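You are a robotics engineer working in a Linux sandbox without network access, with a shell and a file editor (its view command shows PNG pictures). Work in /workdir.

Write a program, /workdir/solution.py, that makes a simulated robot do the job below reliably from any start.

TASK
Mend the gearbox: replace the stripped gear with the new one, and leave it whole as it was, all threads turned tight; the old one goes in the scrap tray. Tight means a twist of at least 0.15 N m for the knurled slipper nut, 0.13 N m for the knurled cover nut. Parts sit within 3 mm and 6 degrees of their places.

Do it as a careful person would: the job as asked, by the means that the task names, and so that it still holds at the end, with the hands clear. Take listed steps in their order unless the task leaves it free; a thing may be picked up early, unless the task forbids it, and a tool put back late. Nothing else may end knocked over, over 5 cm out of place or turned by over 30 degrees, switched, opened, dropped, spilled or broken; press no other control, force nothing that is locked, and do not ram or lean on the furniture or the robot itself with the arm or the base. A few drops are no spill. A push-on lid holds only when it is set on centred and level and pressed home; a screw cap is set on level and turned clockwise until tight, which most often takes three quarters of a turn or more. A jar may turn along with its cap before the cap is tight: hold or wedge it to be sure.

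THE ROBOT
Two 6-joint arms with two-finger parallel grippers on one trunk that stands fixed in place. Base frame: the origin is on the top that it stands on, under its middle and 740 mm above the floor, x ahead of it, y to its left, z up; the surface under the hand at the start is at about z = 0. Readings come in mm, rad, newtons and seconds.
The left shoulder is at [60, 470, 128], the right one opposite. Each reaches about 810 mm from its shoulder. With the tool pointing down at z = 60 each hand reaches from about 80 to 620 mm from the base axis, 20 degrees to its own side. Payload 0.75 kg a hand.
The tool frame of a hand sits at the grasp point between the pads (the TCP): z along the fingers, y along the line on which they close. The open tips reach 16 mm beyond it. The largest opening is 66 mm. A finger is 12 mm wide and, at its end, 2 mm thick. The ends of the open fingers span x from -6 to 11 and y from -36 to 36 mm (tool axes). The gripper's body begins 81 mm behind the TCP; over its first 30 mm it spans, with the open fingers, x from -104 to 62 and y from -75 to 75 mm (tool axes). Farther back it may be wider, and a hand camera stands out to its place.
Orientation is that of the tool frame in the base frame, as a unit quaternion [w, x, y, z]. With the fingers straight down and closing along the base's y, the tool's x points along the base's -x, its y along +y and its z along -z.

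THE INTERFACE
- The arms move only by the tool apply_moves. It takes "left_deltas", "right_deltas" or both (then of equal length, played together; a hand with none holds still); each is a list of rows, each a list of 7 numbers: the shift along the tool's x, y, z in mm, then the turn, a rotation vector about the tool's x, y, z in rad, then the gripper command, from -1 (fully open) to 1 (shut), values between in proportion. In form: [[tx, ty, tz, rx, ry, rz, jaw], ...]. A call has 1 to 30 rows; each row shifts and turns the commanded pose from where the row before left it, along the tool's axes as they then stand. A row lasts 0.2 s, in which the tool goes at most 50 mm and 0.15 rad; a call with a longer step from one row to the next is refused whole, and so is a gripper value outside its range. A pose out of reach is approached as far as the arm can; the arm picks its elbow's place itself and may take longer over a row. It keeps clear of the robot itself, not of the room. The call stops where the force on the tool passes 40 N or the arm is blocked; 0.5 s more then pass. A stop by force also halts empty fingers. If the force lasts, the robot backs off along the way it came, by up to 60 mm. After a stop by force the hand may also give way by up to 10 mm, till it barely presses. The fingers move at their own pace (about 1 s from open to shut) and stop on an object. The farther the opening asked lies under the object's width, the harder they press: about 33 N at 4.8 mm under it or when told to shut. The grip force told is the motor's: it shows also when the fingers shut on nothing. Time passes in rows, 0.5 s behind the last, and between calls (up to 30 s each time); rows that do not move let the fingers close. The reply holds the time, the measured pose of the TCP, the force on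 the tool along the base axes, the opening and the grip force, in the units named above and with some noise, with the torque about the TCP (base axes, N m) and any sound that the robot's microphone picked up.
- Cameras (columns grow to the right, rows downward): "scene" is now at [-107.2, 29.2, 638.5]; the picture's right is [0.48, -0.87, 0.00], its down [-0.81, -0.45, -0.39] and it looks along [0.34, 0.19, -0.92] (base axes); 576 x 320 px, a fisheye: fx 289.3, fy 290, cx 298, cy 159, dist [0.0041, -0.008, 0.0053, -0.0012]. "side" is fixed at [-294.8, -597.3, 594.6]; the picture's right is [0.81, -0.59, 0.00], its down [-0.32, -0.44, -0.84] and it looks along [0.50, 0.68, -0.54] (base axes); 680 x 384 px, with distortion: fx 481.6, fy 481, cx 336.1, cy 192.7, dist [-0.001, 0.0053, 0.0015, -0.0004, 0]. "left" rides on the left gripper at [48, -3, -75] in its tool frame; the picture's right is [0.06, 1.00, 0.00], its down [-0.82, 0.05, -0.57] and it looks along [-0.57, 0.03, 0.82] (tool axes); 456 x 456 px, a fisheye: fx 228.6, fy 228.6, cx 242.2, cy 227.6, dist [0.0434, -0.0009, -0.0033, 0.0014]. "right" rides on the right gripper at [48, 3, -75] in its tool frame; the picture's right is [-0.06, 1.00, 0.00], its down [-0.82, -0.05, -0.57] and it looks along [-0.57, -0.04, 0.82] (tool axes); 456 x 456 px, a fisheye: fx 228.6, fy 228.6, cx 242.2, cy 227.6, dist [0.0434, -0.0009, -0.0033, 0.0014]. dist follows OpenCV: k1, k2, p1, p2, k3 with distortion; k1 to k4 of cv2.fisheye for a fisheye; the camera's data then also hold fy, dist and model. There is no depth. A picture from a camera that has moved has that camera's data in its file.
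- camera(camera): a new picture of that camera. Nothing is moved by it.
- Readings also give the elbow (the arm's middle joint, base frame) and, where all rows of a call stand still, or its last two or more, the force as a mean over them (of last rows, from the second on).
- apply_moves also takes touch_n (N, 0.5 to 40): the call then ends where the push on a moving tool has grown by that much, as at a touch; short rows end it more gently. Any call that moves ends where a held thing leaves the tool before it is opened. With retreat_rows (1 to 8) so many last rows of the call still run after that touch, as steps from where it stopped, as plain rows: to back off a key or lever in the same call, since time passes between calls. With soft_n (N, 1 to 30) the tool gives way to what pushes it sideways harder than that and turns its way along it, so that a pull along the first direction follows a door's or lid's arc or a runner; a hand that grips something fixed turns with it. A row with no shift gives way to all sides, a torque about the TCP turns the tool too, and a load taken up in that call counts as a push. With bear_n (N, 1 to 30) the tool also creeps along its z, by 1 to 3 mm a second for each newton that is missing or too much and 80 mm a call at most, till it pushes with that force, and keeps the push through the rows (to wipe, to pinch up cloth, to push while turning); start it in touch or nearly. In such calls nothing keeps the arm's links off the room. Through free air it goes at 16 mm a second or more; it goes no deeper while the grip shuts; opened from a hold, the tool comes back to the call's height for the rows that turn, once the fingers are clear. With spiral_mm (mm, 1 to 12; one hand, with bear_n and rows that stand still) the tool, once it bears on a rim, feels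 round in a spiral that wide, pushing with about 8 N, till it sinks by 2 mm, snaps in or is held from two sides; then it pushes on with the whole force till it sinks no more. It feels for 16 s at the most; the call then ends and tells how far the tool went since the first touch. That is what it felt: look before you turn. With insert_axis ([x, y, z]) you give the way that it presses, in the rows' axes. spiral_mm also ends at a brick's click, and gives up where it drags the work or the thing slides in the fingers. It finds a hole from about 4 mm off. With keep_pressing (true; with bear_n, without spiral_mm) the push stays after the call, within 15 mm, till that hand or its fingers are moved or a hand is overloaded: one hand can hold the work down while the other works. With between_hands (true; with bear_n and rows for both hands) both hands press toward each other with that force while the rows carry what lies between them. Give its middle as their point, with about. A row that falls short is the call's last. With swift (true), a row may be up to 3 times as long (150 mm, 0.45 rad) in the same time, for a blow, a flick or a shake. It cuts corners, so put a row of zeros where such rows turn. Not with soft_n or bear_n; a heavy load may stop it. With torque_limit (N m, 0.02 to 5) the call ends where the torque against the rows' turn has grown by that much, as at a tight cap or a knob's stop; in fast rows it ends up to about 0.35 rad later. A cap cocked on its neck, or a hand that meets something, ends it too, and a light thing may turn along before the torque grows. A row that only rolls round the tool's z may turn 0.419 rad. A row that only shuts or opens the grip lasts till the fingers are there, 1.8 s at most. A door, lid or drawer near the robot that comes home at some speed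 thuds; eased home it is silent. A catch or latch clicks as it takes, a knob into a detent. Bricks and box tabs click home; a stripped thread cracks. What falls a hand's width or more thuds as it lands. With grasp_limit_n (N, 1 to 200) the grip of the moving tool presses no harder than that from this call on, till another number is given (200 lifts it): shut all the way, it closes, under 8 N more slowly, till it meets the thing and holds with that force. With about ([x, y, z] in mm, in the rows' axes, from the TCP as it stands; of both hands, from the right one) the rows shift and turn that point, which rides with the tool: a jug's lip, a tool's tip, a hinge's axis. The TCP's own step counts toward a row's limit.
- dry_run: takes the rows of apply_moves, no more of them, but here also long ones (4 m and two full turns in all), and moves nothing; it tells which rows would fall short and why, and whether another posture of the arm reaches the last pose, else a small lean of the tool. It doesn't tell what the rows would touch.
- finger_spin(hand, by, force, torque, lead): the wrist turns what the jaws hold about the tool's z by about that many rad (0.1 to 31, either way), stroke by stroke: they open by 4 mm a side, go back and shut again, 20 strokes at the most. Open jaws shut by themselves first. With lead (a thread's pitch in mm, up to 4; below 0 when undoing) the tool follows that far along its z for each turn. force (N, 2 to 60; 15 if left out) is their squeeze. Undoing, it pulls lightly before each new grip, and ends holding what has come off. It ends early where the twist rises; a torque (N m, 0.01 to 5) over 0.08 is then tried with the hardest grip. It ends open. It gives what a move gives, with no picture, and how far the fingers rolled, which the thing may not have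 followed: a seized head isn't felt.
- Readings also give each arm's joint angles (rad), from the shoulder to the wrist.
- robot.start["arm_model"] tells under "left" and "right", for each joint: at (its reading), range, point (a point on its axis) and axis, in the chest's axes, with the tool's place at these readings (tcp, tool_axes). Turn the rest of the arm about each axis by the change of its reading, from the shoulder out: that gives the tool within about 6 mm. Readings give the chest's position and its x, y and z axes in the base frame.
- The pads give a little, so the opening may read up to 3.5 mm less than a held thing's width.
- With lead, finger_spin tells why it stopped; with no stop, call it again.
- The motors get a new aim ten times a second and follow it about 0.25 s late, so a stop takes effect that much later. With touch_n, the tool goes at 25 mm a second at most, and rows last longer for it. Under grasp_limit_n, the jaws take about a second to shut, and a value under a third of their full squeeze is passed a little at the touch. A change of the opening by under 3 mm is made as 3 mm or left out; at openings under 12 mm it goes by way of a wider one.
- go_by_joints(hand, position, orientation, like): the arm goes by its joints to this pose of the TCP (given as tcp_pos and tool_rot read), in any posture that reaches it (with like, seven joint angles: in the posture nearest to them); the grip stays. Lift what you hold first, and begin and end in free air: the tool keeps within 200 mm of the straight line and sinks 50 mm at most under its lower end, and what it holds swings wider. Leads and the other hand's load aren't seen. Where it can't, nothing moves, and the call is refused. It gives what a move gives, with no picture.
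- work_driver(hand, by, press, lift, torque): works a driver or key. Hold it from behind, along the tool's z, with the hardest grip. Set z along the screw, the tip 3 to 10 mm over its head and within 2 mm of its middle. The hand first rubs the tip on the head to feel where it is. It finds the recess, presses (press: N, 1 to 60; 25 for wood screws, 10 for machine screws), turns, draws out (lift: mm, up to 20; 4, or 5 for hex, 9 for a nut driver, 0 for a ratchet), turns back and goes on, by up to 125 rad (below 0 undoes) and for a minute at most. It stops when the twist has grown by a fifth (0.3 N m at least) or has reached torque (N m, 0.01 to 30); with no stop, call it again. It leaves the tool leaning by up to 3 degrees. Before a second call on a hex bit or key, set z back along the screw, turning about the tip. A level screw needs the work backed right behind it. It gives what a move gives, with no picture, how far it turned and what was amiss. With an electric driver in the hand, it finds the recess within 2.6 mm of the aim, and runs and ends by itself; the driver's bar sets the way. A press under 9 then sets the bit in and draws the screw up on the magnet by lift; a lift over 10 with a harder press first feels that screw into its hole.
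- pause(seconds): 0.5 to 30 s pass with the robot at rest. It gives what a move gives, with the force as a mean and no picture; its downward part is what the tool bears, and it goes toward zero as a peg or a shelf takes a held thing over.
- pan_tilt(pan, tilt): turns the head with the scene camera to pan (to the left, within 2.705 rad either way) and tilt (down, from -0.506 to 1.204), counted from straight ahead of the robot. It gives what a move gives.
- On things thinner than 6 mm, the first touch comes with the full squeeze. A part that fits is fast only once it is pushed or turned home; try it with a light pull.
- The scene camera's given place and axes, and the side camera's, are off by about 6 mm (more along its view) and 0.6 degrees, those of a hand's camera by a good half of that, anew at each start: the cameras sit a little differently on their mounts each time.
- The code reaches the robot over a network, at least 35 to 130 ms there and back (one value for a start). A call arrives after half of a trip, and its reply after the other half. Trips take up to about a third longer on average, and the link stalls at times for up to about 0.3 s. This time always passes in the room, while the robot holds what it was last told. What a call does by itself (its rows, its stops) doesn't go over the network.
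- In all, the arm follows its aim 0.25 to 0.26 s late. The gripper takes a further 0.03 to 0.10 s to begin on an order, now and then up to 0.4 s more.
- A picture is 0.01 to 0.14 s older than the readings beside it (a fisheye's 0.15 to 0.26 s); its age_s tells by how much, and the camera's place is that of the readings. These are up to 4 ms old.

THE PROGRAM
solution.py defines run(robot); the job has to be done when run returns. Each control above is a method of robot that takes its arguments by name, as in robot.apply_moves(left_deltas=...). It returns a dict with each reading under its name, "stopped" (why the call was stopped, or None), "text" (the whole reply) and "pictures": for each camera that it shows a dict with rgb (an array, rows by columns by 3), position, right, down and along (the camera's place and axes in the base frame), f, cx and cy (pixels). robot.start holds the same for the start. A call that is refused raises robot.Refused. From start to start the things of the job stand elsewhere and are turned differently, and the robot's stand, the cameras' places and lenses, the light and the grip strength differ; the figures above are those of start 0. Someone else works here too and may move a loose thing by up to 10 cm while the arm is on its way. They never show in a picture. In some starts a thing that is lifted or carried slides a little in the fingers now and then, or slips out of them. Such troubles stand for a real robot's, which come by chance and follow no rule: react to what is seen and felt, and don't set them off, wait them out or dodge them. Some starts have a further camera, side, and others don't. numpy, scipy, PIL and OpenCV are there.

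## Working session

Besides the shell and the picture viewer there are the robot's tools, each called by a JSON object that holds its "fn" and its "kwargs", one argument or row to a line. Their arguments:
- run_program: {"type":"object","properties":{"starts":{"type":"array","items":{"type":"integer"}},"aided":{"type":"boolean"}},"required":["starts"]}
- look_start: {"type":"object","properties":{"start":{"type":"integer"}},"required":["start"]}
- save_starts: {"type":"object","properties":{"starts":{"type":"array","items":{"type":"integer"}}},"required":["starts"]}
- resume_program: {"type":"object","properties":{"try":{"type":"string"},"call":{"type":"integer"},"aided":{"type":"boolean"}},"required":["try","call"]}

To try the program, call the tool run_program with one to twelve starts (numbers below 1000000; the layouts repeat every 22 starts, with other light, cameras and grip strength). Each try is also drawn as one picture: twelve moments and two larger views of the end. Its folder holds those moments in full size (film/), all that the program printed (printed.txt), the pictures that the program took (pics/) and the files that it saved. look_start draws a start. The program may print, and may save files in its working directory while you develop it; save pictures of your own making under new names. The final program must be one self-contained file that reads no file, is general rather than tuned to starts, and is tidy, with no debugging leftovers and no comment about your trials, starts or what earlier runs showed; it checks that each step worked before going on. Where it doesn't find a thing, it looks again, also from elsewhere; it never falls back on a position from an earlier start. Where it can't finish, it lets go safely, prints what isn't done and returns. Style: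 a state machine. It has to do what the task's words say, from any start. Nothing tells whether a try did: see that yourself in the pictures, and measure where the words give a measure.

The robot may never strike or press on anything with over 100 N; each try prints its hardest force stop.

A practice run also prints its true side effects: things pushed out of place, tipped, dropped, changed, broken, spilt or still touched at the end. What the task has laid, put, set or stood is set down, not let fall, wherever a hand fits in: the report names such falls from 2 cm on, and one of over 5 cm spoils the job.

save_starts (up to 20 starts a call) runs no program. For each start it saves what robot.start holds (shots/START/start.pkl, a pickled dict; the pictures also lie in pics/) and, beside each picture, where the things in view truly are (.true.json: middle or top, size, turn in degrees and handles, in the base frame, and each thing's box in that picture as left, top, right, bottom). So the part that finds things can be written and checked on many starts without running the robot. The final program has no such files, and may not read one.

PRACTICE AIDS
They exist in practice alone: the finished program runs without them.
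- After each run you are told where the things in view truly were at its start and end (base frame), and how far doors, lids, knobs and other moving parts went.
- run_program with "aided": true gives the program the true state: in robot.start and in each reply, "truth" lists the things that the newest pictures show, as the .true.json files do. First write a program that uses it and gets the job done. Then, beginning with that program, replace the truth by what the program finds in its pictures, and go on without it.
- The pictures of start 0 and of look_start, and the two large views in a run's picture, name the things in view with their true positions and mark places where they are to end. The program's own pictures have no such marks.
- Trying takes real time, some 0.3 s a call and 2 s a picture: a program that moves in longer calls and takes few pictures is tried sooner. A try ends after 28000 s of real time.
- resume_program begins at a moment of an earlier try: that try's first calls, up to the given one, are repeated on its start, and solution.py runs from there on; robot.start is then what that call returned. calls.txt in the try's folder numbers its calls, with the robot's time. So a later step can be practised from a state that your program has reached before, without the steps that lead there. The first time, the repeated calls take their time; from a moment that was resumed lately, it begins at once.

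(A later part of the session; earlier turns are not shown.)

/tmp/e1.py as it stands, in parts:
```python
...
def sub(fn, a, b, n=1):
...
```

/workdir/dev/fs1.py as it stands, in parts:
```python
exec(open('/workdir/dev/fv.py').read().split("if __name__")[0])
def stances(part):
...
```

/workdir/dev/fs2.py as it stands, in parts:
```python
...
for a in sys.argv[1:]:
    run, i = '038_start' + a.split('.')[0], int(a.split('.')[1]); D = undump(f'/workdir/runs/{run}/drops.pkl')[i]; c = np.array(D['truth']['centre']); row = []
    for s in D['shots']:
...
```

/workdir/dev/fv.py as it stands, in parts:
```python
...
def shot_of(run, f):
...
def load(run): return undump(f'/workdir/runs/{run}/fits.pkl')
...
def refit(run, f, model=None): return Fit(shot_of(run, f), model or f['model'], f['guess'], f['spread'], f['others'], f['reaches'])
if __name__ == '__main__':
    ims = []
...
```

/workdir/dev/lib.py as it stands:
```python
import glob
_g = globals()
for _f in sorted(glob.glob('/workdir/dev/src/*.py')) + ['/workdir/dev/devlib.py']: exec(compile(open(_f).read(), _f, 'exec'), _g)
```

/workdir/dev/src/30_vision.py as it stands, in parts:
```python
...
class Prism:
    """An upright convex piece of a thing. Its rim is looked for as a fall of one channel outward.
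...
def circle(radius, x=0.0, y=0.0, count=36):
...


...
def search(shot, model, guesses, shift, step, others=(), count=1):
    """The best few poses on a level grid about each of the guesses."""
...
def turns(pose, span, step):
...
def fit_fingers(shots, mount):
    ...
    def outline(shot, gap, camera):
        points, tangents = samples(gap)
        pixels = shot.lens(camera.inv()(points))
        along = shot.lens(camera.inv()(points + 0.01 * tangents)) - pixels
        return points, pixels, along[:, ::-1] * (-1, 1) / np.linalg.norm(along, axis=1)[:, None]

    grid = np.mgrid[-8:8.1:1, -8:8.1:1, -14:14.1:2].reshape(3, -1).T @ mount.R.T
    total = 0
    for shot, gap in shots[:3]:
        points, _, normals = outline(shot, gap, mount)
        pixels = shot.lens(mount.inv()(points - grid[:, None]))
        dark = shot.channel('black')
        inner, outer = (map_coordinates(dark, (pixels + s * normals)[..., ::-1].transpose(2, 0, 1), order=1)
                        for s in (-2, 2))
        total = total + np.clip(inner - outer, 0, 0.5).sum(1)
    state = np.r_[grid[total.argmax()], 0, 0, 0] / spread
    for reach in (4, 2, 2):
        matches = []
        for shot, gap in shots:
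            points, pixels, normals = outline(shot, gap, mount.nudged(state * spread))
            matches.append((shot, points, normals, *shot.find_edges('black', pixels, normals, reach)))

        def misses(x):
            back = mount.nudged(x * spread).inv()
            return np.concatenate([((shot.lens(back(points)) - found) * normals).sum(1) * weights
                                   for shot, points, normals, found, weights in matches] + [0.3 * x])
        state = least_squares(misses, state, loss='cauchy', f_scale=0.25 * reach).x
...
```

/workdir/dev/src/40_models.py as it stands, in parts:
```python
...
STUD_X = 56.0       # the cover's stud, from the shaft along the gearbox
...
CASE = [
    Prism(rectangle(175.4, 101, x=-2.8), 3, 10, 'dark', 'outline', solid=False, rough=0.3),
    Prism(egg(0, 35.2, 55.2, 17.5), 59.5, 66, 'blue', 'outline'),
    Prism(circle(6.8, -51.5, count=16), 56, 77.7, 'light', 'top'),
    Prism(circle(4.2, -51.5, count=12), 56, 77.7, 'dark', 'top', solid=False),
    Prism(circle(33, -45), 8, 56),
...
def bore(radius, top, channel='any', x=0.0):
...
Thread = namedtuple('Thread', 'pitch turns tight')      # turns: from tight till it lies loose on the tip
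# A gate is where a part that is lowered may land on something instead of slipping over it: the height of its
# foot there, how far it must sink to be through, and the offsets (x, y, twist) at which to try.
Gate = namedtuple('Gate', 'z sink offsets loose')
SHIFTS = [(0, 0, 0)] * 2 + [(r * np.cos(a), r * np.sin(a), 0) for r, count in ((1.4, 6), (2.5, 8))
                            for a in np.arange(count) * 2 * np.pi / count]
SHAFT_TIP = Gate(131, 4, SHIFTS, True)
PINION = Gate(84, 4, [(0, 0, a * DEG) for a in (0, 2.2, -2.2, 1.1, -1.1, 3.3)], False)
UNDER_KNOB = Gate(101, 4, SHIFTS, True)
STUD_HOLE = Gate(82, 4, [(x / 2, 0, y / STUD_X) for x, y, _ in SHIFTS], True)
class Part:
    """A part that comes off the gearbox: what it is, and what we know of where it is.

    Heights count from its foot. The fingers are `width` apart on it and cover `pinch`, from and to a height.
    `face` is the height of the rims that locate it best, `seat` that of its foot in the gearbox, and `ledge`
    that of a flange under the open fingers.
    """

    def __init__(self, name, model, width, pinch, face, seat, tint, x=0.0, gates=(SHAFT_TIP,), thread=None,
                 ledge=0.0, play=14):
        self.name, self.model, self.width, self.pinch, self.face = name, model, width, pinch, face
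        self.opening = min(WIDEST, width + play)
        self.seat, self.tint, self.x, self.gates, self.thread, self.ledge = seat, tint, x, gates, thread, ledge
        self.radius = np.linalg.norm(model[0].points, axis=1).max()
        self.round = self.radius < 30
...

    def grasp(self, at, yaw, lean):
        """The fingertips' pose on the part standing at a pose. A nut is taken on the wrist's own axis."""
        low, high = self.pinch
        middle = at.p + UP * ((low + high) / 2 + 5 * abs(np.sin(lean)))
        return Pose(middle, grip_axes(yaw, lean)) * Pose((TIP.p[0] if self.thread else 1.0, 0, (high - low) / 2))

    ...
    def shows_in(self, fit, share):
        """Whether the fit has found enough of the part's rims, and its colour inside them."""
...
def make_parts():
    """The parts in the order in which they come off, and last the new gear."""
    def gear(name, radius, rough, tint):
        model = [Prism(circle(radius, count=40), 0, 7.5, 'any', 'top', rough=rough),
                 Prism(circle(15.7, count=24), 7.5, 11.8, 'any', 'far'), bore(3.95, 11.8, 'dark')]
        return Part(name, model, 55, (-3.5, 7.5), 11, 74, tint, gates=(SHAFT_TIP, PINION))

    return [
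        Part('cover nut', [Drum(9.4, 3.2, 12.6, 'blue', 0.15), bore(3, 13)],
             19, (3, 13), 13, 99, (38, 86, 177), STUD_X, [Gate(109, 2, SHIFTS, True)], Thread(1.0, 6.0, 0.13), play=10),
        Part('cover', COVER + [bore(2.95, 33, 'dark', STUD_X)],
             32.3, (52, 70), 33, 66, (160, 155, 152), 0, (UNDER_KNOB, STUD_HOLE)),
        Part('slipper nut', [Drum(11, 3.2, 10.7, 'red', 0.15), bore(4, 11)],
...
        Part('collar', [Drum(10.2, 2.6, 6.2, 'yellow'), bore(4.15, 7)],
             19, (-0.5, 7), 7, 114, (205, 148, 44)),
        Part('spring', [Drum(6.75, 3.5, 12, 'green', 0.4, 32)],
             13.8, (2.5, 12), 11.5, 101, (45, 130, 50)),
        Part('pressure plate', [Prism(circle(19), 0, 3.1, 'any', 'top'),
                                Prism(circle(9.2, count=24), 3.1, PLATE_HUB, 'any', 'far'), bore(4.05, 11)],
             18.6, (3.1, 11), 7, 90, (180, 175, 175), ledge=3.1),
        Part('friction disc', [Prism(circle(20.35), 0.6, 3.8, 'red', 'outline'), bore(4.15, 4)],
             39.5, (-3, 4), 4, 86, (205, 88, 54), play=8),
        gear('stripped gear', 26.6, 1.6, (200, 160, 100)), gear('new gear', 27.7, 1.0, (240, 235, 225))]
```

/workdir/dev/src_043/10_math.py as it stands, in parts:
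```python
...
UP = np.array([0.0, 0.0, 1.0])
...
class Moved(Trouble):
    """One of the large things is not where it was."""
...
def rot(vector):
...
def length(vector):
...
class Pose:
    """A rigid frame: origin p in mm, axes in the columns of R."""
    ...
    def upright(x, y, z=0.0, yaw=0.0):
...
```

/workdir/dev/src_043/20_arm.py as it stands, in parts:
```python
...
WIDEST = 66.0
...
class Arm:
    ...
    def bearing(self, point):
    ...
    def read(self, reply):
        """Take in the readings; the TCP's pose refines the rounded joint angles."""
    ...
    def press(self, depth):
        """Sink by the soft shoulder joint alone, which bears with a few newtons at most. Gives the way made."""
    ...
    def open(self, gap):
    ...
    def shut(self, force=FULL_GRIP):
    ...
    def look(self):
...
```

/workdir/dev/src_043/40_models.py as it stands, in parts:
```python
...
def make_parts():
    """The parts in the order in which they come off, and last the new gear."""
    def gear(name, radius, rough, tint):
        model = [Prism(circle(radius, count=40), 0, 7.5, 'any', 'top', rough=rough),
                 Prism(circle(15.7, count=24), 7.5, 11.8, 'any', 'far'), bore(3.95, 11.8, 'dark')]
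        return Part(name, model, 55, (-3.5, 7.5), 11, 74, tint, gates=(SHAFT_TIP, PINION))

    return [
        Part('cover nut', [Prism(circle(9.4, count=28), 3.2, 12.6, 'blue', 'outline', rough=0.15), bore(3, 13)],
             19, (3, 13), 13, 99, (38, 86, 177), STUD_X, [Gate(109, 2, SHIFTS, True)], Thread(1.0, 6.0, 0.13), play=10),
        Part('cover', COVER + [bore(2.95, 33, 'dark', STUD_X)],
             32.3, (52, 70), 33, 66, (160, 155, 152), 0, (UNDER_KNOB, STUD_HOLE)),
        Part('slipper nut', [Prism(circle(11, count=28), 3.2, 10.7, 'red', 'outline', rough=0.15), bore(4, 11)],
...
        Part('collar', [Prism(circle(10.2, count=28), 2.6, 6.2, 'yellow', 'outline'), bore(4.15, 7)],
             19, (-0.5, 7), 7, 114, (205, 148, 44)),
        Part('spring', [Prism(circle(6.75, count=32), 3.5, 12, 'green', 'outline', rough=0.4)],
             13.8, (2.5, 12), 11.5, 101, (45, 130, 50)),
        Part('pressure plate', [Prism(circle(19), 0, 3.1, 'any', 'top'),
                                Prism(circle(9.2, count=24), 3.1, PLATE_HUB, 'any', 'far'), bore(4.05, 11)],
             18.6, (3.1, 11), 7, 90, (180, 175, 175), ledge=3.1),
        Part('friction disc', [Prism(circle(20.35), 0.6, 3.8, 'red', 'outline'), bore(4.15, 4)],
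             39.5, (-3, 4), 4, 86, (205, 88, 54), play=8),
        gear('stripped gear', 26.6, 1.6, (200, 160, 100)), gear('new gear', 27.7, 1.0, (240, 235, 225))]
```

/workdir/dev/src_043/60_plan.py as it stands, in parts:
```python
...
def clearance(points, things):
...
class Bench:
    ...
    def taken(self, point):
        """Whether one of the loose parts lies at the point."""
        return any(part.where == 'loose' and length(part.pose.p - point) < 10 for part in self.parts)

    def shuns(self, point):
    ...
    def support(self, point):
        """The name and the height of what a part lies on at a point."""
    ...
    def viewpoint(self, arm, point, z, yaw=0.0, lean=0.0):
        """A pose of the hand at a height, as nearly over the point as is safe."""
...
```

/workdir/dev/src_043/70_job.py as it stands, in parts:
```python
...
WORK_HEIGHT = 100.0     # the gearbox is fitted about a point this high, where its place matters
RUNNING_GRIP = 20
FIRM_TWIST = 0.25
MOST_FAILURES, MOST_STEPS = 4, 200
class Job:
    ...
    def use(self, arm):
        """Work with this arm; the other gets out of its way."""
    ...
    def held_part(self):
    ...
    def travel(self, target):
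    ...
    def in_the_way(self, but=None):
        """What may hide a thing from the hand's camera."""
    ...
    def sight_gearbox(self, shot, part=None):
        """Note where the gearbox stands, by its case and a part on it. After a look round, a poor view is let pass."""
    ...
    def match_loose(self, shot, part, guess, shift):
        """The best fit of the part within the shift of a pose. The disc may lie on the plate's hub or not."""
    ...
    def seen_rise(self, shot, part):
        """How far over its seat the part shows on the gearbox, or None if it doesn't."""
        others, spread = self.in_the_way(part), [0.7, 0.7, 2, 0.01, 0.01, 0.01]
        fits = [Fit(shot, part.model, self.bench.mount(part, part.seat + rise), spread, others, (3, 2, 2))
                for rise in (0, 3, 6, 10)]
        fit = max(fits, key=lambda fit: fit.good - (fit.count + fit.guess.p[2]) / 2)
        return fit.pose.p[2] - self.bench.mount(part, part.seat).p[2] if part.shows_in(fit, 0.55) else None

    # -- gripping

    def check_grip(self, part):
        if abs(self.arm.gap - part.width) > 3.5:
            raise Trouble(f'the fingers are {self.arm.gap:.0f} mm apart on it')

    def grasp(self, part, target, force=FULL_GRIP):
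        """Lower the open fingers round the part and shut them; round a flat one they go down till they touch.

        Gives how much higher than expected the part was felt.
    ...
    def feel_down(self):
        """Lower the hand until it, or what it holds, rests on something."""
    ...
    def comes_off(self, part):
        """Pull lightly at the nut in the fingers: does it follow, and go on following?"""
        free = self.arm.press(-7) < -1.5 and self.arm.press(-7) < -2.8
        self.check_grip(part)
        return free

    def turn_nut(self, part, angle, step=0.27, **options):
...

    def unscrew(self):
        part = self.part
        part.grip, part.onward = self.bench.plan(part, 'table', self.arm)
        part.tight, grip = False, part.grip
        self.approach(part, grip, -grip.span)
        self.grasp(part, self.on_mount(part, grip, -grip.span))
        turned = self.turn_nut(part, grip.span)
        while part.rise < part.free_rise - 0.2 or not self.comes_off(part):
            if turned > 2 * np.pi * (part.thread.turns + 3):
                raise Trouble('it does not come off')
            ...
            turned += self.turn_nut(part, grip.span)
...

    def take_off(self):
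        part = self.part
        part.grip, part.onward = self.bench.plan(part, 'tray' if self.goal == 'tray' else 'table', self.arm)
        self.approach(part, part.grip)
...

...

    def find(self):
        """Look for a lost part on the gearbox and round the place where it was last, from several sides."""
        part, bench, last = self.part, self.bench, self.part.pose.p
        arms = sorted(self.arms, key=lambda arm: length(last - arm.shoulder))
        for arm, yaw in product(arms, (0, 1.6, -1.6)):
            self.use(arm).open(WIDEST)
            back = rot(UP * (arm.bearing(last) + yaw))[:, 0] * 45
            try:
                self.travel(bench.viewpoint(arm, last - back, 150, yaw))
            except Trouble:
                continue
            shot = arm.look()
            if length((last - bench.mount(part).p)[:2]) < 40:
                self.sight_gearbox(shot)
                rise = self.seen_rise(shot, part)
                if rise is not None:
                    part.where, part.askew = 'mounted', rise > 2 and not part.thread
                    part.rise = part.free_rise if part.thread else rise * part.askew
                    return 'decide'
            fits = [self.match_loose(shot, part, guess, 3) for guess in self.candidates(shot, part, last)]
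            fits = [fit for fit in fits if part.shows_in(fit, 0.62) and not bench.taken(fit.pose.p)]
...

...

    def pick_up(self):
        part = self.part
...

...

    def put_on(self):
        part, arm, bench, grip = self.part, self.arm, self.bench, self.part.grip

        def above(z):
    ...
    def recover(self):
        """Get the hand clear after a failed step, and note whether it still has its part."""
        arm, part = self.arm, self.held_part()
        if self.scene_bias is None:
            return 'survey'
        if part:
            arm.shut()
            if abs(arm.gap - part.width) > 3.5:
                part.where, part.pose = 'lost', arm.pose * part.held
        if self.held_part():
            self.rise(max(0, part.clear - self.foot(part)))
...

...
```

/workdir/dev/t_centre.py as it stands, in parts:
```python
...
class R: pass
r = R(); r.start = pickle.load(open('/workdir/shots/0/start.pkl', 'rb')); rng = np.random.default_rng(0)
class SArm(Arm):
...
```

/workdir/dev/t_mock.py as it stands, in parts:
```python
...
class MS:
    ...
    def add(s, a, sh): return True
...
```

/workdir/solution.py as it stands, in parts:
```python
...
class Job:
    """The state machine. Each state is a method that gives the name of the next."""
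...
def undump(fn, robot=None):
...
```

```bash
cd /workdir/runs/043_start189; ls | head -20; sed -n '345,352p' calls.txt | cut -c1-400; cat /workdir/dev/src/50_survey.py
```

```text
calls.pkl
calls.txt
ck
film
film.png
fits.pkl
log.txt
pics
printed.txt
solution.py
345 532.4 s apply_moves
346 532.6 s camera
347 534.3 s apply_moves
348 535.6 s apply_moves
349 538.0 s apply_moves
350 539.8 s apply_moves
351 541.5 s apply_moves
352 542.5 s apply_moves


# ---------------------------------------------------------------- finding the things

def find_things(shot, models):
    """Rough poses of the tray, the board, the gearbox and the leaflet from a scene picture."""
    def find(name, guesses, shift, share, model=None):
        model, fits = model or models[name], []
        for rough in search(shot, model, guesses, shift, 7, count=4):
            start = search(shot, model, turns(rough, 6, 1.5), 9, 3)[0]
            fits.append(Fit(shot, model, start, [6, 6, 3, 0.01, 0.01, 0.06], reaches=(4, 2.5, 2)))
        fit = max(fits, key=lambda fit: fit.good)
        if fit.share < share or fit.good < 25:
            raise Trouble(f'the {name} is not in view')
        return Pose.upright(*fit.pose.p[:2], 0, fit.pose.yaw)

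    table = [pose for x in (150, 380) for y in (-300, -100, 100, 300) for pose in turns(Pose((x, y, 0)), 90, 9)]
    tray, board = find('tray', table, 119, 0.6), find('board', table, 119, 0.6)
    row = tray.p - board.p
    row = Pose.upright(*(board.p + row / 2)[:2], 0, np.arctan2(row[1], row[0]))
    behind = row * Pose((0, 245, 0))
    easel = [Easel(from_behind=behind.inv()(shot.camera.p)[1] > 0)]
    return {'tray': tray, 'board': board, 'gearbox': find('gearbox', turns(row, 180, 6), 126, 0.45),
            'leaflet': find('leaflet', turns(behind, 27, 3), 140, 0.4, easel)}


# ---------------------------------------------------------------- calibration

class Survey:
    """Finds the arms' joint offsets and the fixed things' places from many hand pictures."""

    def __init__(self, arms, places, models):
        self.arms, self.places, self.models = arms, places, models
        self.first = dict(places)
        self.views = []

    def add(self, arm, shot):
        rough = sum(view[0] is arm for view in self.views) < 2
        self.views.append((arm, arm.q.copy(), shot, {}))
        for name, model in self.models.items():
            guess = self.places[name]
            others = [(self.models[n], self.places[n]) for n in self.models if n != name]
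            if len(Edges(shot, model, guess, others).points) < 30:
                continue
            start = search(shot, model, turns(guess, 9 if rough else 5, 1.5), 45 if rough else 18, 3, others)[0]
            fit = Fit(shot, model, start, [6, 6, 12] + [4 * DEG] * 3, others, (8, 5, 3, 2))
            if fit.share > 0.55 and fit.good > 22:
                self.views[-1][3][name] = fit.edges
        self.solve()
        return bool(self.views[-1][3])

    def refine(self):
        for arm, q, shot, seen in self.views:
            shot.camera = arm.pose_at(q) * arm.mount
            for name in seen:
                others = [(self.models[n], self.places[n]) for n in self.models if n != name]
                seen[name] = Edges(shot, self.models[name], self.places[name], others).match(3)
        return self.solve()

    def solve(self):
        names = list(self.places)

        def unpack(x):
            offsets = {arm: x[6 * i:6 * i + 6] / 100 for i, arm in enumerate(self.arms)}
            rest = x[6 * len(self.arms):].reshape(-1, 3)
            return offsets, {name: self.first[name].nudged(np.array([dx, dy, 0, 0, 0, turn / 100]))
                             for name, (dx, dy, turn) in zip(names, rest)}

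        def misses(x):
            offsets, places = unpack(x)
            parts = [x / prior]
            for arm, q, _, seen in self.views:
                back = (arm.chain(q + offsets[arm])[0] * TIP * arm.mount).inv()
                parts += [edges.misses(back * places[name]) * edges.weights / 3 for name, edges in seen.items()]
            return np.concatenate(parts)

        prior = np.array([3, 3, 3, 10, 10, 10] * len(self.arms) + [30, 30, 15] * len(names), float)
        x = np.concatenate([arm.offset * 100 for arm in self.arms]
                           + [self.first[n].step_to(self.places[n])[[0, 1, 5]] * (1, 1, 100) for n in names])
        result = least_squares(misses, x, loss='soft_l1', f_scale=0.4, max_nfev=12)
        offsets, places = unpack(result.x)
        self.places.update(places)
        for arm in self.arms:
            arm.offset = offsets[arm]
        return 3 * np.median(np.abs(result.fun[len(x):])) if len(result.fun) > len(x) else np.inf
```

```bash
cd /workdir/runs; grep -H "left the tool" 0[2-4]*/printed.txt | grep -v "^038" | cut -c1-110 | head -30; ls -d 0[2-4]* | grep -v ^038 | wc -l; grep -c . 041_start152/log.txt; grep -A22 "left the tool" 041_start152/log.txt | cut -c1-150 | head -40
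```

```text
032_start0/printed.txt:pick up (pressure plate): stopped in row 7 (left hand): the held thing left the tool; t
034_start10/printed.txt:decide (cover nut): stopped in row 9 (right hand): the held thing left the tool; the c
034_start10/printed.txt:decide (cover nut): stopped in row 18 (right hand): the held thing left the tool; the 
034_start10/printed.txt:decide (cover nut): stopped in row 20 (right hand): the held thing left the tool; the 
034_start10/printed.txt:decide (cover nut): stopped in row 8 (right hand): the held thing left the tool; the c
034_start10/printed.txt:decide (cover nut): stopped in row 1 (right hand): the held thing left the tool; the c
034_start13/printed.txt:decide (cover nut): stopped in row 7 (right hand): the held thing left the tool; the c
034_start13/printed.txt:decide (cover nut): stopped in row 8 (right hand): the held thing left the tool; the c
034_start13/printed.txt:decide (cover nut): stopped in row 8 (left hand): the held thing left the tool; the co
034_start13/printed.txt:decide (cover nut): stopped in row 10 (left hand): the held thing left the tool; the c
034_start13/printed.txt:decide (cover nut): stopped in row 10 (left hand): the held thing left the tool; the c
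034_start21/printed.txt:decide (cover nut): stopped in row 21 (right hand): the held thing left the tool; the 
034_start21/printed.txt:decide (cover nut): stopped in row 30 (right hand): the held thing left the tool; the 
034_start21/printed.txt:decide (cover nut): stopped in row 16 (right hand): the held thing left the tool; the 
034_start21/printed.txt:decide (cover nut): stopped in row 4 (right hand): the held thing left the tool; the c
034_start21/printed.txt:decide (cover nut): stopped in row 5 (right hand): the held thing left the tool; the c
036_start26/printed.txt:set down (pressure plate): stopped in row 12 (right hand): the held thing left the too
036_start33/printed.txt:set down (slipper nut): stopped in row 8 (left hand): the held thing left the tool; th
036_start34/printed.txt:recover (cover): stopped in row 5 (right hand): the held thing left the tool; the comm
039_start38/printed.txt:put on (friction disc): stopped in row 21 (left hand): the held thing left the tool; t
039_start39/printed.txt:set down (friction disc): stopped in row 6 (right hand): the held thing left the tool;
039_start39/printed.txt:take off (stripped gear): stopped in row 5 (right hand): the held thing left the tool;
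039_start39/printed.txt:take off (stripped gear): stopped in row 7 (right hand): the held thing left the tool;
039_start39/printed.txt:screw on (slipper nut): stopped in row 11 (right hand): the held thing left the tool; 
040_start120/printed.txt:take off (friction disc): stopped in row 6 (right hand): the held thing left the tool
040_start35/printed.txt:unscrew (slipper nut): stopped in row 9 (right hand): the held thing left the tool; th
040_start35/printed.txt:unscrew (slipper nut): stopped in row 7 (right hand): the held thing left the tool; th
041_start152/printed.txt:put on (pressure plate): stopped in row 19 (left hand): the held thing left the tool;
043_start181/printed.txt:take off (stripped gear): stopped in row 8 (left hand): the held thing left the tool;
043_start194/printed.txt:take off (cover): stopped in row 16 (left hand): the held thing left the tool; the co
117
295
 464   !! 464 apply_moves stopped in row 19 (left hand): the held thing left the tool; the commanded pose is now the measured one ['stopped in row 19 
 464   TROUBLE stopped in row 19 (left hand): the held thing left the tool; the commanded pose is now the measured one
 464 == recover pressure plate t=872
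 467 == find pressure plate t=877
 470     box 88/99 [0.6 0.4 0.0] z-0.1 T[161, 21] y-53 t0
 470     rise 17/47 16/46 11/46 18/46 None T[162, 24] y-40 t53 z[107.0, 155.0]
 470       tint [59. 56. 56.] 0.004
 470 == pick_up pressure plate t=882
 470   TROUBLE no hand can take it there
 470     grip left [45.0 6.0 0.0] onward False
 470 == recover pressure plate t=882
 472 == pick_up pressure plate t=895
 472   TROUBLE no hand can take it there
 472     grip left [45.0 6.0 0.0] onward False
 472 == recover pressure plate t=895
 474 == pick_up pressure plate t=907
 474   TROUBLE no hand can take it there
 474     grip left [45.0 6.0 0.0] onward False
 474 == recover pressure plate t=907
 476 == pick_up pressure plate t=918
 476   TROUBLE no hand can take it there
 476     grip left [45.0 6.0 0.0] onward False
 476 == recover pressure plate t=918
 478 == pick_up pressure plate t=930
```

```bash
cd /workdir/dev; export OMP_NUM_THREADS=1; rm -rf src_drum; mv src src_drum; cp -r src_043 src
python - <<'E'
exec(open('/tmp/e1.py').read().split("\nsub(")[0])
J = '70_job.py'
sub(J, '''        """Pull lightly at the nut in the fingers: does it follow, and go on following?"""
        free = self.arm.press(-7) < -1.5 and self.arm.press(-7) < -2.8
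        self.check_grip(part)
        return free
''', '''        """Pull lightly at the nut in the fingers: does it follow farther than the arm gives? If not, put it back."""
        lifted = 0.0
        for pulls in range(1, 8):
            lifted -= self.arm.press(-7)
            if not 1.5 * pulls < lifted < ARM_GIVE:
                break
        if 1.5 < lifted < ARM_GIVE:
            self.feel_down()
        self.check_grip(part)
        return lifted >= ARM_GIVE
''')
sub(J, '''RUNNING_GRIP = 20
''', '''SEARCH_SHIFTS = [(-200, 0, 0), (200, 0, 0), (0, -200, 0), (0, 200, 0)]
ARM_GIVE = 10.0         # the readings may go nearly this far while the hand is held fast
RUNNING_GRIP = 20
''')
old = open('src/' + J).read(); a = old.index('    def find(self):'); b = old.index('    def pick_up(self):')
sub(J, old[a:b], '''    def find(self):
        """Look for a lost part from several sides: where it was last, on the gearbox, and then farther off."""
        part, bench = self.part, self.bench
        last, mount = part.pose.p, bench.mount(part).p
        for place in [last, mount, *(last + SEARCH_SHIFTS)]:
            arms = sorted(self.arms, key=lambda arm: length(place - arm.shoulder))
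            for arm, yaw in product(arms if place is last else arms[:1], (0, 1.6, -1.6)):
                self.use(arm).open(WIDEST)
                back = rot(UP * (arm.bearing(place) + yaw))[:, 0] * 45
                try:
                    self.travel(bench.viewpoint(arm, place - back, 150, yaw))
                except Trouble:
                    continue
                shot = arm.look()
                over_mount = length((place - mount)[:2]) < 40 and part.grip is not None
                if over_mount and self.spot_mounted(shot, part) or self.spot_loose(shot, part, place):
                    return 'decide'
        raise Moved('it is nowhere to be seen')

''')
sub(J, '''    # -- gripping
''', '''    def spot_mounted(self, shot, part):
        """Note it if the lost part shows on its shaft or stud."""
        self.sight_gearbox(shot)
        rise = self.seen_rise(shot, part)
        if rise is not None:
            part.where, part.askew = 'mounted', rise > 2 and not part.thread
            part.rise = part.rise if part.thread else rise * part.askew
        return rise is not None

    def spot_loose(self, shot, part, near):
        """Note it if the lost part shows anywhere round a point."""
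        bench = self.bench
        guesses = [Pose.upright(x, y, bench.support((x, y))[1])
                   for x, y in near[:2] + np.mgrid[-120:121:40, -120:121:40].reshape(2, -1).T]
        if not part.round:
            guesses = [turned for guess in guesses for turned in turns(guess, 180, 10)]
        found = search(shot, part.model, guesses, 20, 2.5, self.in_the_way(), count=10)
        found = [Pose([*pose.p[:2], bench.support(pose.p)[1]], pose.R) for pose in found]
        fits = [self.match_loose(shot, part, guess, 3) for guess in [part.pose] + found]
        fits = [fit for fit in fits if part.shows_in(fit, 0.62) and not bench.taken(fit.pose.p)]
        if fits:
            pose = max(fits, key=lambda fit: fit.good).pose
            part.where, part.askew, part.pose = 'loose', False, Pose.upright(*pose.p, pose.yaw)
        return bool(fits)

    # -- gripping
''')
sub(J, '''        """Get the hand clear after a failed step, and note whether it still has its part."""
        arm, part = self.arm, self.held_part()
        if self.scene_bias is None:
            return 'survey'
        if part:
            arm.shut()
            if abs(arm.gap - part.width) > 3.5:
                part.where, part.pose = 'lost', arm.pose * part.held
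''', '''        """Get the hand clear after a failed step. A part that is not between the shut fingers is lost."""
        arm, part = self.arm, self.held_part() or self.part
        if self.scene_bias is None:
            return 'survey'
        if part and part.where in ('held', 'mounted') and arm.jaw == 1:
            arm.shut()
            if not part.fills(arm.gap):
                part.pose = arm.pose * part.held if part.where == 'held' else self.bench.mount(part)
                part.where = 'lost'
''')
sub(J, "        if abs(self.arm.gap - part.width) > 3.5:\n", "        if not part.fills(self.arm.gap):\n")
sub('40_models.py', '''    def grasp(self, at, yaw, lean):''', '''    def fills(self, gap):
        """Whether fingers that are this far apart can be holding the part."""
        return abs(gap - self.width) <= 3.5

    def grasp(self, at, yaw, lean):''')
sub('60_plan.py', '''        """Whether one of the loose parts lies at the point."""
        return any(part.where == 'loose' and length(part.pose.p - point) < 10 for part in self.parts)
''', '''        """Whether the gearbox's case or one of the loose parts is at the point."""
        return (clearance(np.array([point]), [(CASE[-2:], self.places['gearbox'])]) < 0
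                or any(part.where == 'loose' and length(part.pose.p - point) < 10 for part in self.parts))
''')
E
awk 'length > 120 {print FILENAME": "FNR": "length}' src/*.py; grep -n "part.rise\b" src/70_job.py | head -40
```

```text
src/40_models.py: 124: 121
38:                self.trouble, step = trouble, (state, self.part, self.part and round(self.part.rise))
92:        on_it = placed(part.model, part.x, part.seat + part.rise) if part and not part.askew else []
159:            part.rise = part.rise if part.thread else rise * part.askew
222:        self.travel(self.on_mount(part, grip, turn).shifted(UP * (part.clear - part.seat - part.rise)))
254:        rise = np.clip(part.rise + lead * angle, 0, part.free_rise) - np.clip(part.rise, 0, part.free_rise)
255:        near_tip = part.rise > part.free_rise - 2 * part.thread.pitch
257:        part.rise = np.clip(part.rise + lead * made, 0, part.free_rise)
301:            made = self.arm.press(min(7, self.foot(part) - part.seat - part.rise + 3))
399:        while part.rise < part.free_rise - 0.2 or not self.comes_off(part):
488:        part.rise = part.free_rise
520:            part.askew, part.rise = True, rise
540:        part.rise = 0.0
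```

```bash
cd /workdir/dev; export OMP_NUM_THREADS=1
python - <<'E'
exec(open('/tmp/e1.py').read().split("\nsub(")[0])
J = '70_job.py'
sub(J, "over_mount = length((place - mount)[:2]) < 40 and part.grip is not None", "over_mount = length((place - mount)[:2]) < 40")
sub(J, "if part and part.where in ('held', 'mounted') and arm.jaw == 1:", "if part and (part.where == 'held' or part.where == 'mounted' and part.thread and arm.jaw == 1):")
sub('30_vision.py', 'in shots[:3]:', 'in shots:')
sub('40_models.py', '''        Part('cover nut', [Prism(circle(9.4, count=28), 3.2, 12.6, 'blue', 'outline', rough=0.15), bore(3, 13)],
             19, (3, 13), 13, 99, (38, 86, 177), STUD_X, [Gate(109, 2, SHIFTS, True)], Thread(1.0, 6.0, 0.13), play=10),
''', '''        Part('cover nut', [Prism(circle(9.4, count=28), 3.2, 12.6, 'blue', 'outline', rough=0.15), bore(3, 13)],
             width=19, pinch=(3, 13), face=13, seat=99, tint=(38, 86, 177), x=STUD_X, play=10,
             gates=[Gate(109, 2, SHIFTS, True)], thread=Thread(1.0, 6.0, 0.13)),
''')
sub('40_models.py', "             32.3, (52, 70), 33, 66, (160, 155, 152), 0, (UNDER_KNOB, STUD_HOLE)),", "             width=32.3, pinch=(52, 70), face=33, seat=66, tint=(160, 155, 152), gates=(UNDER_KNOB, STUD_HOLE)),")
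sub('40_models.py', "             21.8, (0, 11), 11, 121, (238, 34, 27), 0, [Gate(131, 1.3, SHIFTS, True)], Thread(1.25, 5.8, 0.15), play=10),", "             width=21.8, pinch=(0, 11), face=11, seat=121, tint=(238, 34, 27), play=10,\n             gates=[Gate(131, 1.3, SHIFTS, True)], thread=Thread(1.25, 5.8, 0.15)),")
sub('40_models.py', "19, (-0.5, 7), 7, 114, (205, 148, 44)),", "width=19, pinch=(-0.5, 7), face=7, seat=114, tint=(205, 148, 44)),")
sub('40_models.py', "13.8, (2.5, 12), 11.5, 101, (45, 130, 50)),", "width=13.8, pinch=(2.5, 12), face=11.5, seat=101, tint=(45, 130, 50)),")
sub('40_models.py', "18.6, (3.1, 11), 7, 90, (180, 175, 175), ledge=3.1),", "width=18.6, pinch=(3.1, 11), face=7, seat=90, tint=(180, 175, 175), ledge=3.1),")
sub('40_models.py', "39.5, (-3, 4), 4, 86, (205, 88, 54), play=8),", "width=39.5, pinch=(-3, 4), face=4, seat=86, tint=(205, 88, 54), play=8),")
sub('40_models.py', "Part(name, model, 55, (-3.5, 7.5), 11, 74, tint, gates=(SHAFT_TIP, PINION))", "Part(name, model, width=55, pinch=(-3.5, 7.5), face=11, seat=74, tint=tint, gates=(SHAFT_TIP, PINION))")
sub('40_models.py', "    that of a flange under the open fingers.\n", "    that of a flange under the open fingers. They open by `play` more than its width.\n")
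sub('40_models.py', "# foot there, how far it must sink to be through, and the offsets (x, y, twist) at which to try.\n", "# foot there, how far it must sink to be through, the offsets (x, y, twist) at which to try, and whether the part\n# is still loose of the shaft there.\n")
sub(J, '''    def unscrew(self):
''', '''    def unscrew(self):
        """Turn the nut back, stroke by stroke, till it comes off."""
''')
sub(J, '''    def take_off(self):
''', '''    def take_off(self):
        """Lift the topmost part off the gearbox."""
''')
sub(J, '''    def pick_up(self):
''', '''    def pick_up(self):
        """Take up a loose part in a grip that suits where it has to go."""
''')
sub(J, '''    def put_on(self):
''', '''    def put_on(self):
        """Lower the held part over its shaft or stud: a nut till its thread takes, any other down to its seat."""
''')
E
./build.sh; awk 'length > 120 {print FILENAME": "FNR": "length}' /workdir/solution.py
python - <<'E'
import ast, re
s = open('/workdir/solution.py').read(); t = ast.parse(s)
names = set()
for n in ast.walk(t):
    if isinstance(n, (ast.FunctionDef, ast.ClassDef)): names.add(n.name)
    if isinstance(n, ast.Name) and isinstance(n.ctx, ast.Store): names.add(n.id)
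    if isinstance(n, ast.Attribute) and isinstance(n.ctx, ast.Store): names.add(n.attr)
    if isinstance(n, ast.alias): names.add(n.asname or n.name)
    if isinstance(n, ast.arg): names.add(n.arg)
print([n for n in names if len(re.findall(r'\b' + n + r'\b', s)) < 2]); print(len(s.splitlines()))
E
timeout 200 python t_mock.py 1 7 2>&1 | cut -c1-300 | head -20; cat devlib.py | head -50
```

```text
['__mul__', '__call__']
1844
1 (236,-84) l0/90(264,238)(222,308) l0/0(278,308) l0/0(250,350) l0/0(334,322) l0/0(334,322) r3/45(180,-191) l0/0 l0/0 l0/0 l0/0 l0/0 l0/185[5.4] l0/90 r0/331[5.4] | 1104s 136pics near 20 cpu 7
7 (390,70) r-6/-75(348,-196)(418,-182) r-6/0(460,-168) r-6/0(502,-140) r-6/0(488,-210) r-6/-15(488,-210) l24/-15(354,211) r-6/-15 r-6/-15 r-6/0 r-6/0 r-6/0 r-6/4[2.0] r-6/-75 l-12/-116[2.0] | 1521s 180pics near 41 cpu 8


# ---- development helpers
import pickle, os, time
np.set_printoptions(linewidth=200, suppress=True, precision=2)
class Proxy:
    def __init__(s, robot):
        s.r = robot; s.start = robot.start; s.Refused = robot.Refused; s.n = 0; s.log = [('start', {}, robot.start)]; s.truth = {}; s.note(robot.start)
    def note(s, r):
        for t in r.get('truth', []) or []:
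            if 'centre' in t: s.truth[t['name']] = t
    def __getattr__(s, name):
        def call(**k):
            r = getattr(s.r, name)(**k); s.n += 1; s.note(r)
            s.log.append((name, k, {a: b for a, b in r.items() if a != 'pictures'}))
            if r.get('stopped') or 'out of reach' in r['text'] or 'sound' in r['text']: L('  !!', s.n, name, r.get('stopped'), [l for l in r['text'].split('\n') if not l.startswith(('left', 'right', 'chest', 'head', 'time'))])
            return r
        return call
class Pk(pickle.Pickler):
    def persistent_id(s, o): return 'robot' if isinstance(o, Proxy) else None
    def reducer_override(s, o):
        if isinstance(o, type) and o.__module__ == Pose.__module__: return (eval, ('__import__("builtins").CLS["%s"]' % o.__name__,))
        return NotImplemented
def dump(o, fn):
    with open(fn, 'wb') as f: Pk(f).dump(o)
def undump(fn, robot=None):
    import builtins; builtins.CLS = globals()
    class Up(pickle.Unpickler):
        def persistent_load(s, i): return robot
    return Up(open(fn, 'rb')).load()
def overlay(shot, edges, sc=2):
    im = cv2.resize(shot.rgb, None, fx=sc, fy=sc, interpolation=cv2.INTER_CUBIC)
    for e in edges:
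        for u, f, w in zip(e.pixels, e.found, e.weights):
            cv2.circle(im, tuple(((u + .5) * sc * 16 - 8).astype(int)), 17, (0, 255, 0) if w > .3 and np.linalg.norm(u - f) < .9 else (255, 0, 255), -1, cv2.LINE_AA, 4)
    return im
def saveim(fn, im): cv2.imwrite(fn, np.ascontiguousarray(im[..., ::-1]))
def tpose(t, dx=0): 
    return Pose.upright(*t['centre'][:2], 0, t['yaw'] * DEG) * Pose((dx, 0, 0))
```

```bash
cd /workdir/dev; export OMP_NUM_THREADS=1
cat > t_find.py <<'E'
exec(open('/workdir/dev/fv.py').read().split("if __name__")[0])
class R:
    class Refused(Exception): pass
for run, i in (('038_start54', 6), ('038_start69', 0), ('038_start67', 0), ('038_start69', 5)):
    D = undump(f'/workdir/runs/{run}/drops.pkl')[i]
    r = R(); r.start = pickle.load(open('/workdir/shots/0/start.pkl', 'rb')); J = Job(r); J.bench.places = D['places']; J.scene_bias = 0
    for p in J.parts:
        p.where = 'mounted' if p.name in D['mounted'] else 'loose' if p.name in D['loose'] else 'lost'; p.pose = D['loose'].get(p.name)
    J.part = part = next(p for p in J.parts if p.name == D['part']); part.where = 'lost'; part.pose = Pose(D['last'])
    shots = [shot_of(run, s) for s in D['shots'][:3]]; n = [0]
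    def look(): n[0] += 1; return shots[(n[0] - 1) % 3]
    for a in J.arms: a.look = look; a.open = lambda g: None
    J.travel = lambda t: None; t0 = time.time()
    try: print(J.find(), part.name, part.where, part.pose.p, D['truth']['centre'], n, round(time.time() - t0))
    except Trouble as e: print(e, n, round(time.time() - t0))
E
timeout 300 python t_find.py 2>&1 | tail -12 | cut -c1-200; cmp <(cat src/*.py) /workdir/solution.py && echo clean; rm -rf src_044; cp -r src src_044
```

```text
decide friction disc loose [ 57.   -71.39  11.19] [57.0, -68.0, 2.0] [7] 5
decide cover nut loose [ 221.69 -110.42   -0.  ] [221.0, -109.0, 7.0] [1] 0
it is nowhere to be seen [21] 9
decide pressure plate loose [169.98 -75.93   0.  ] [169.0, -75.0, 6.0] [1] 0
clean
```

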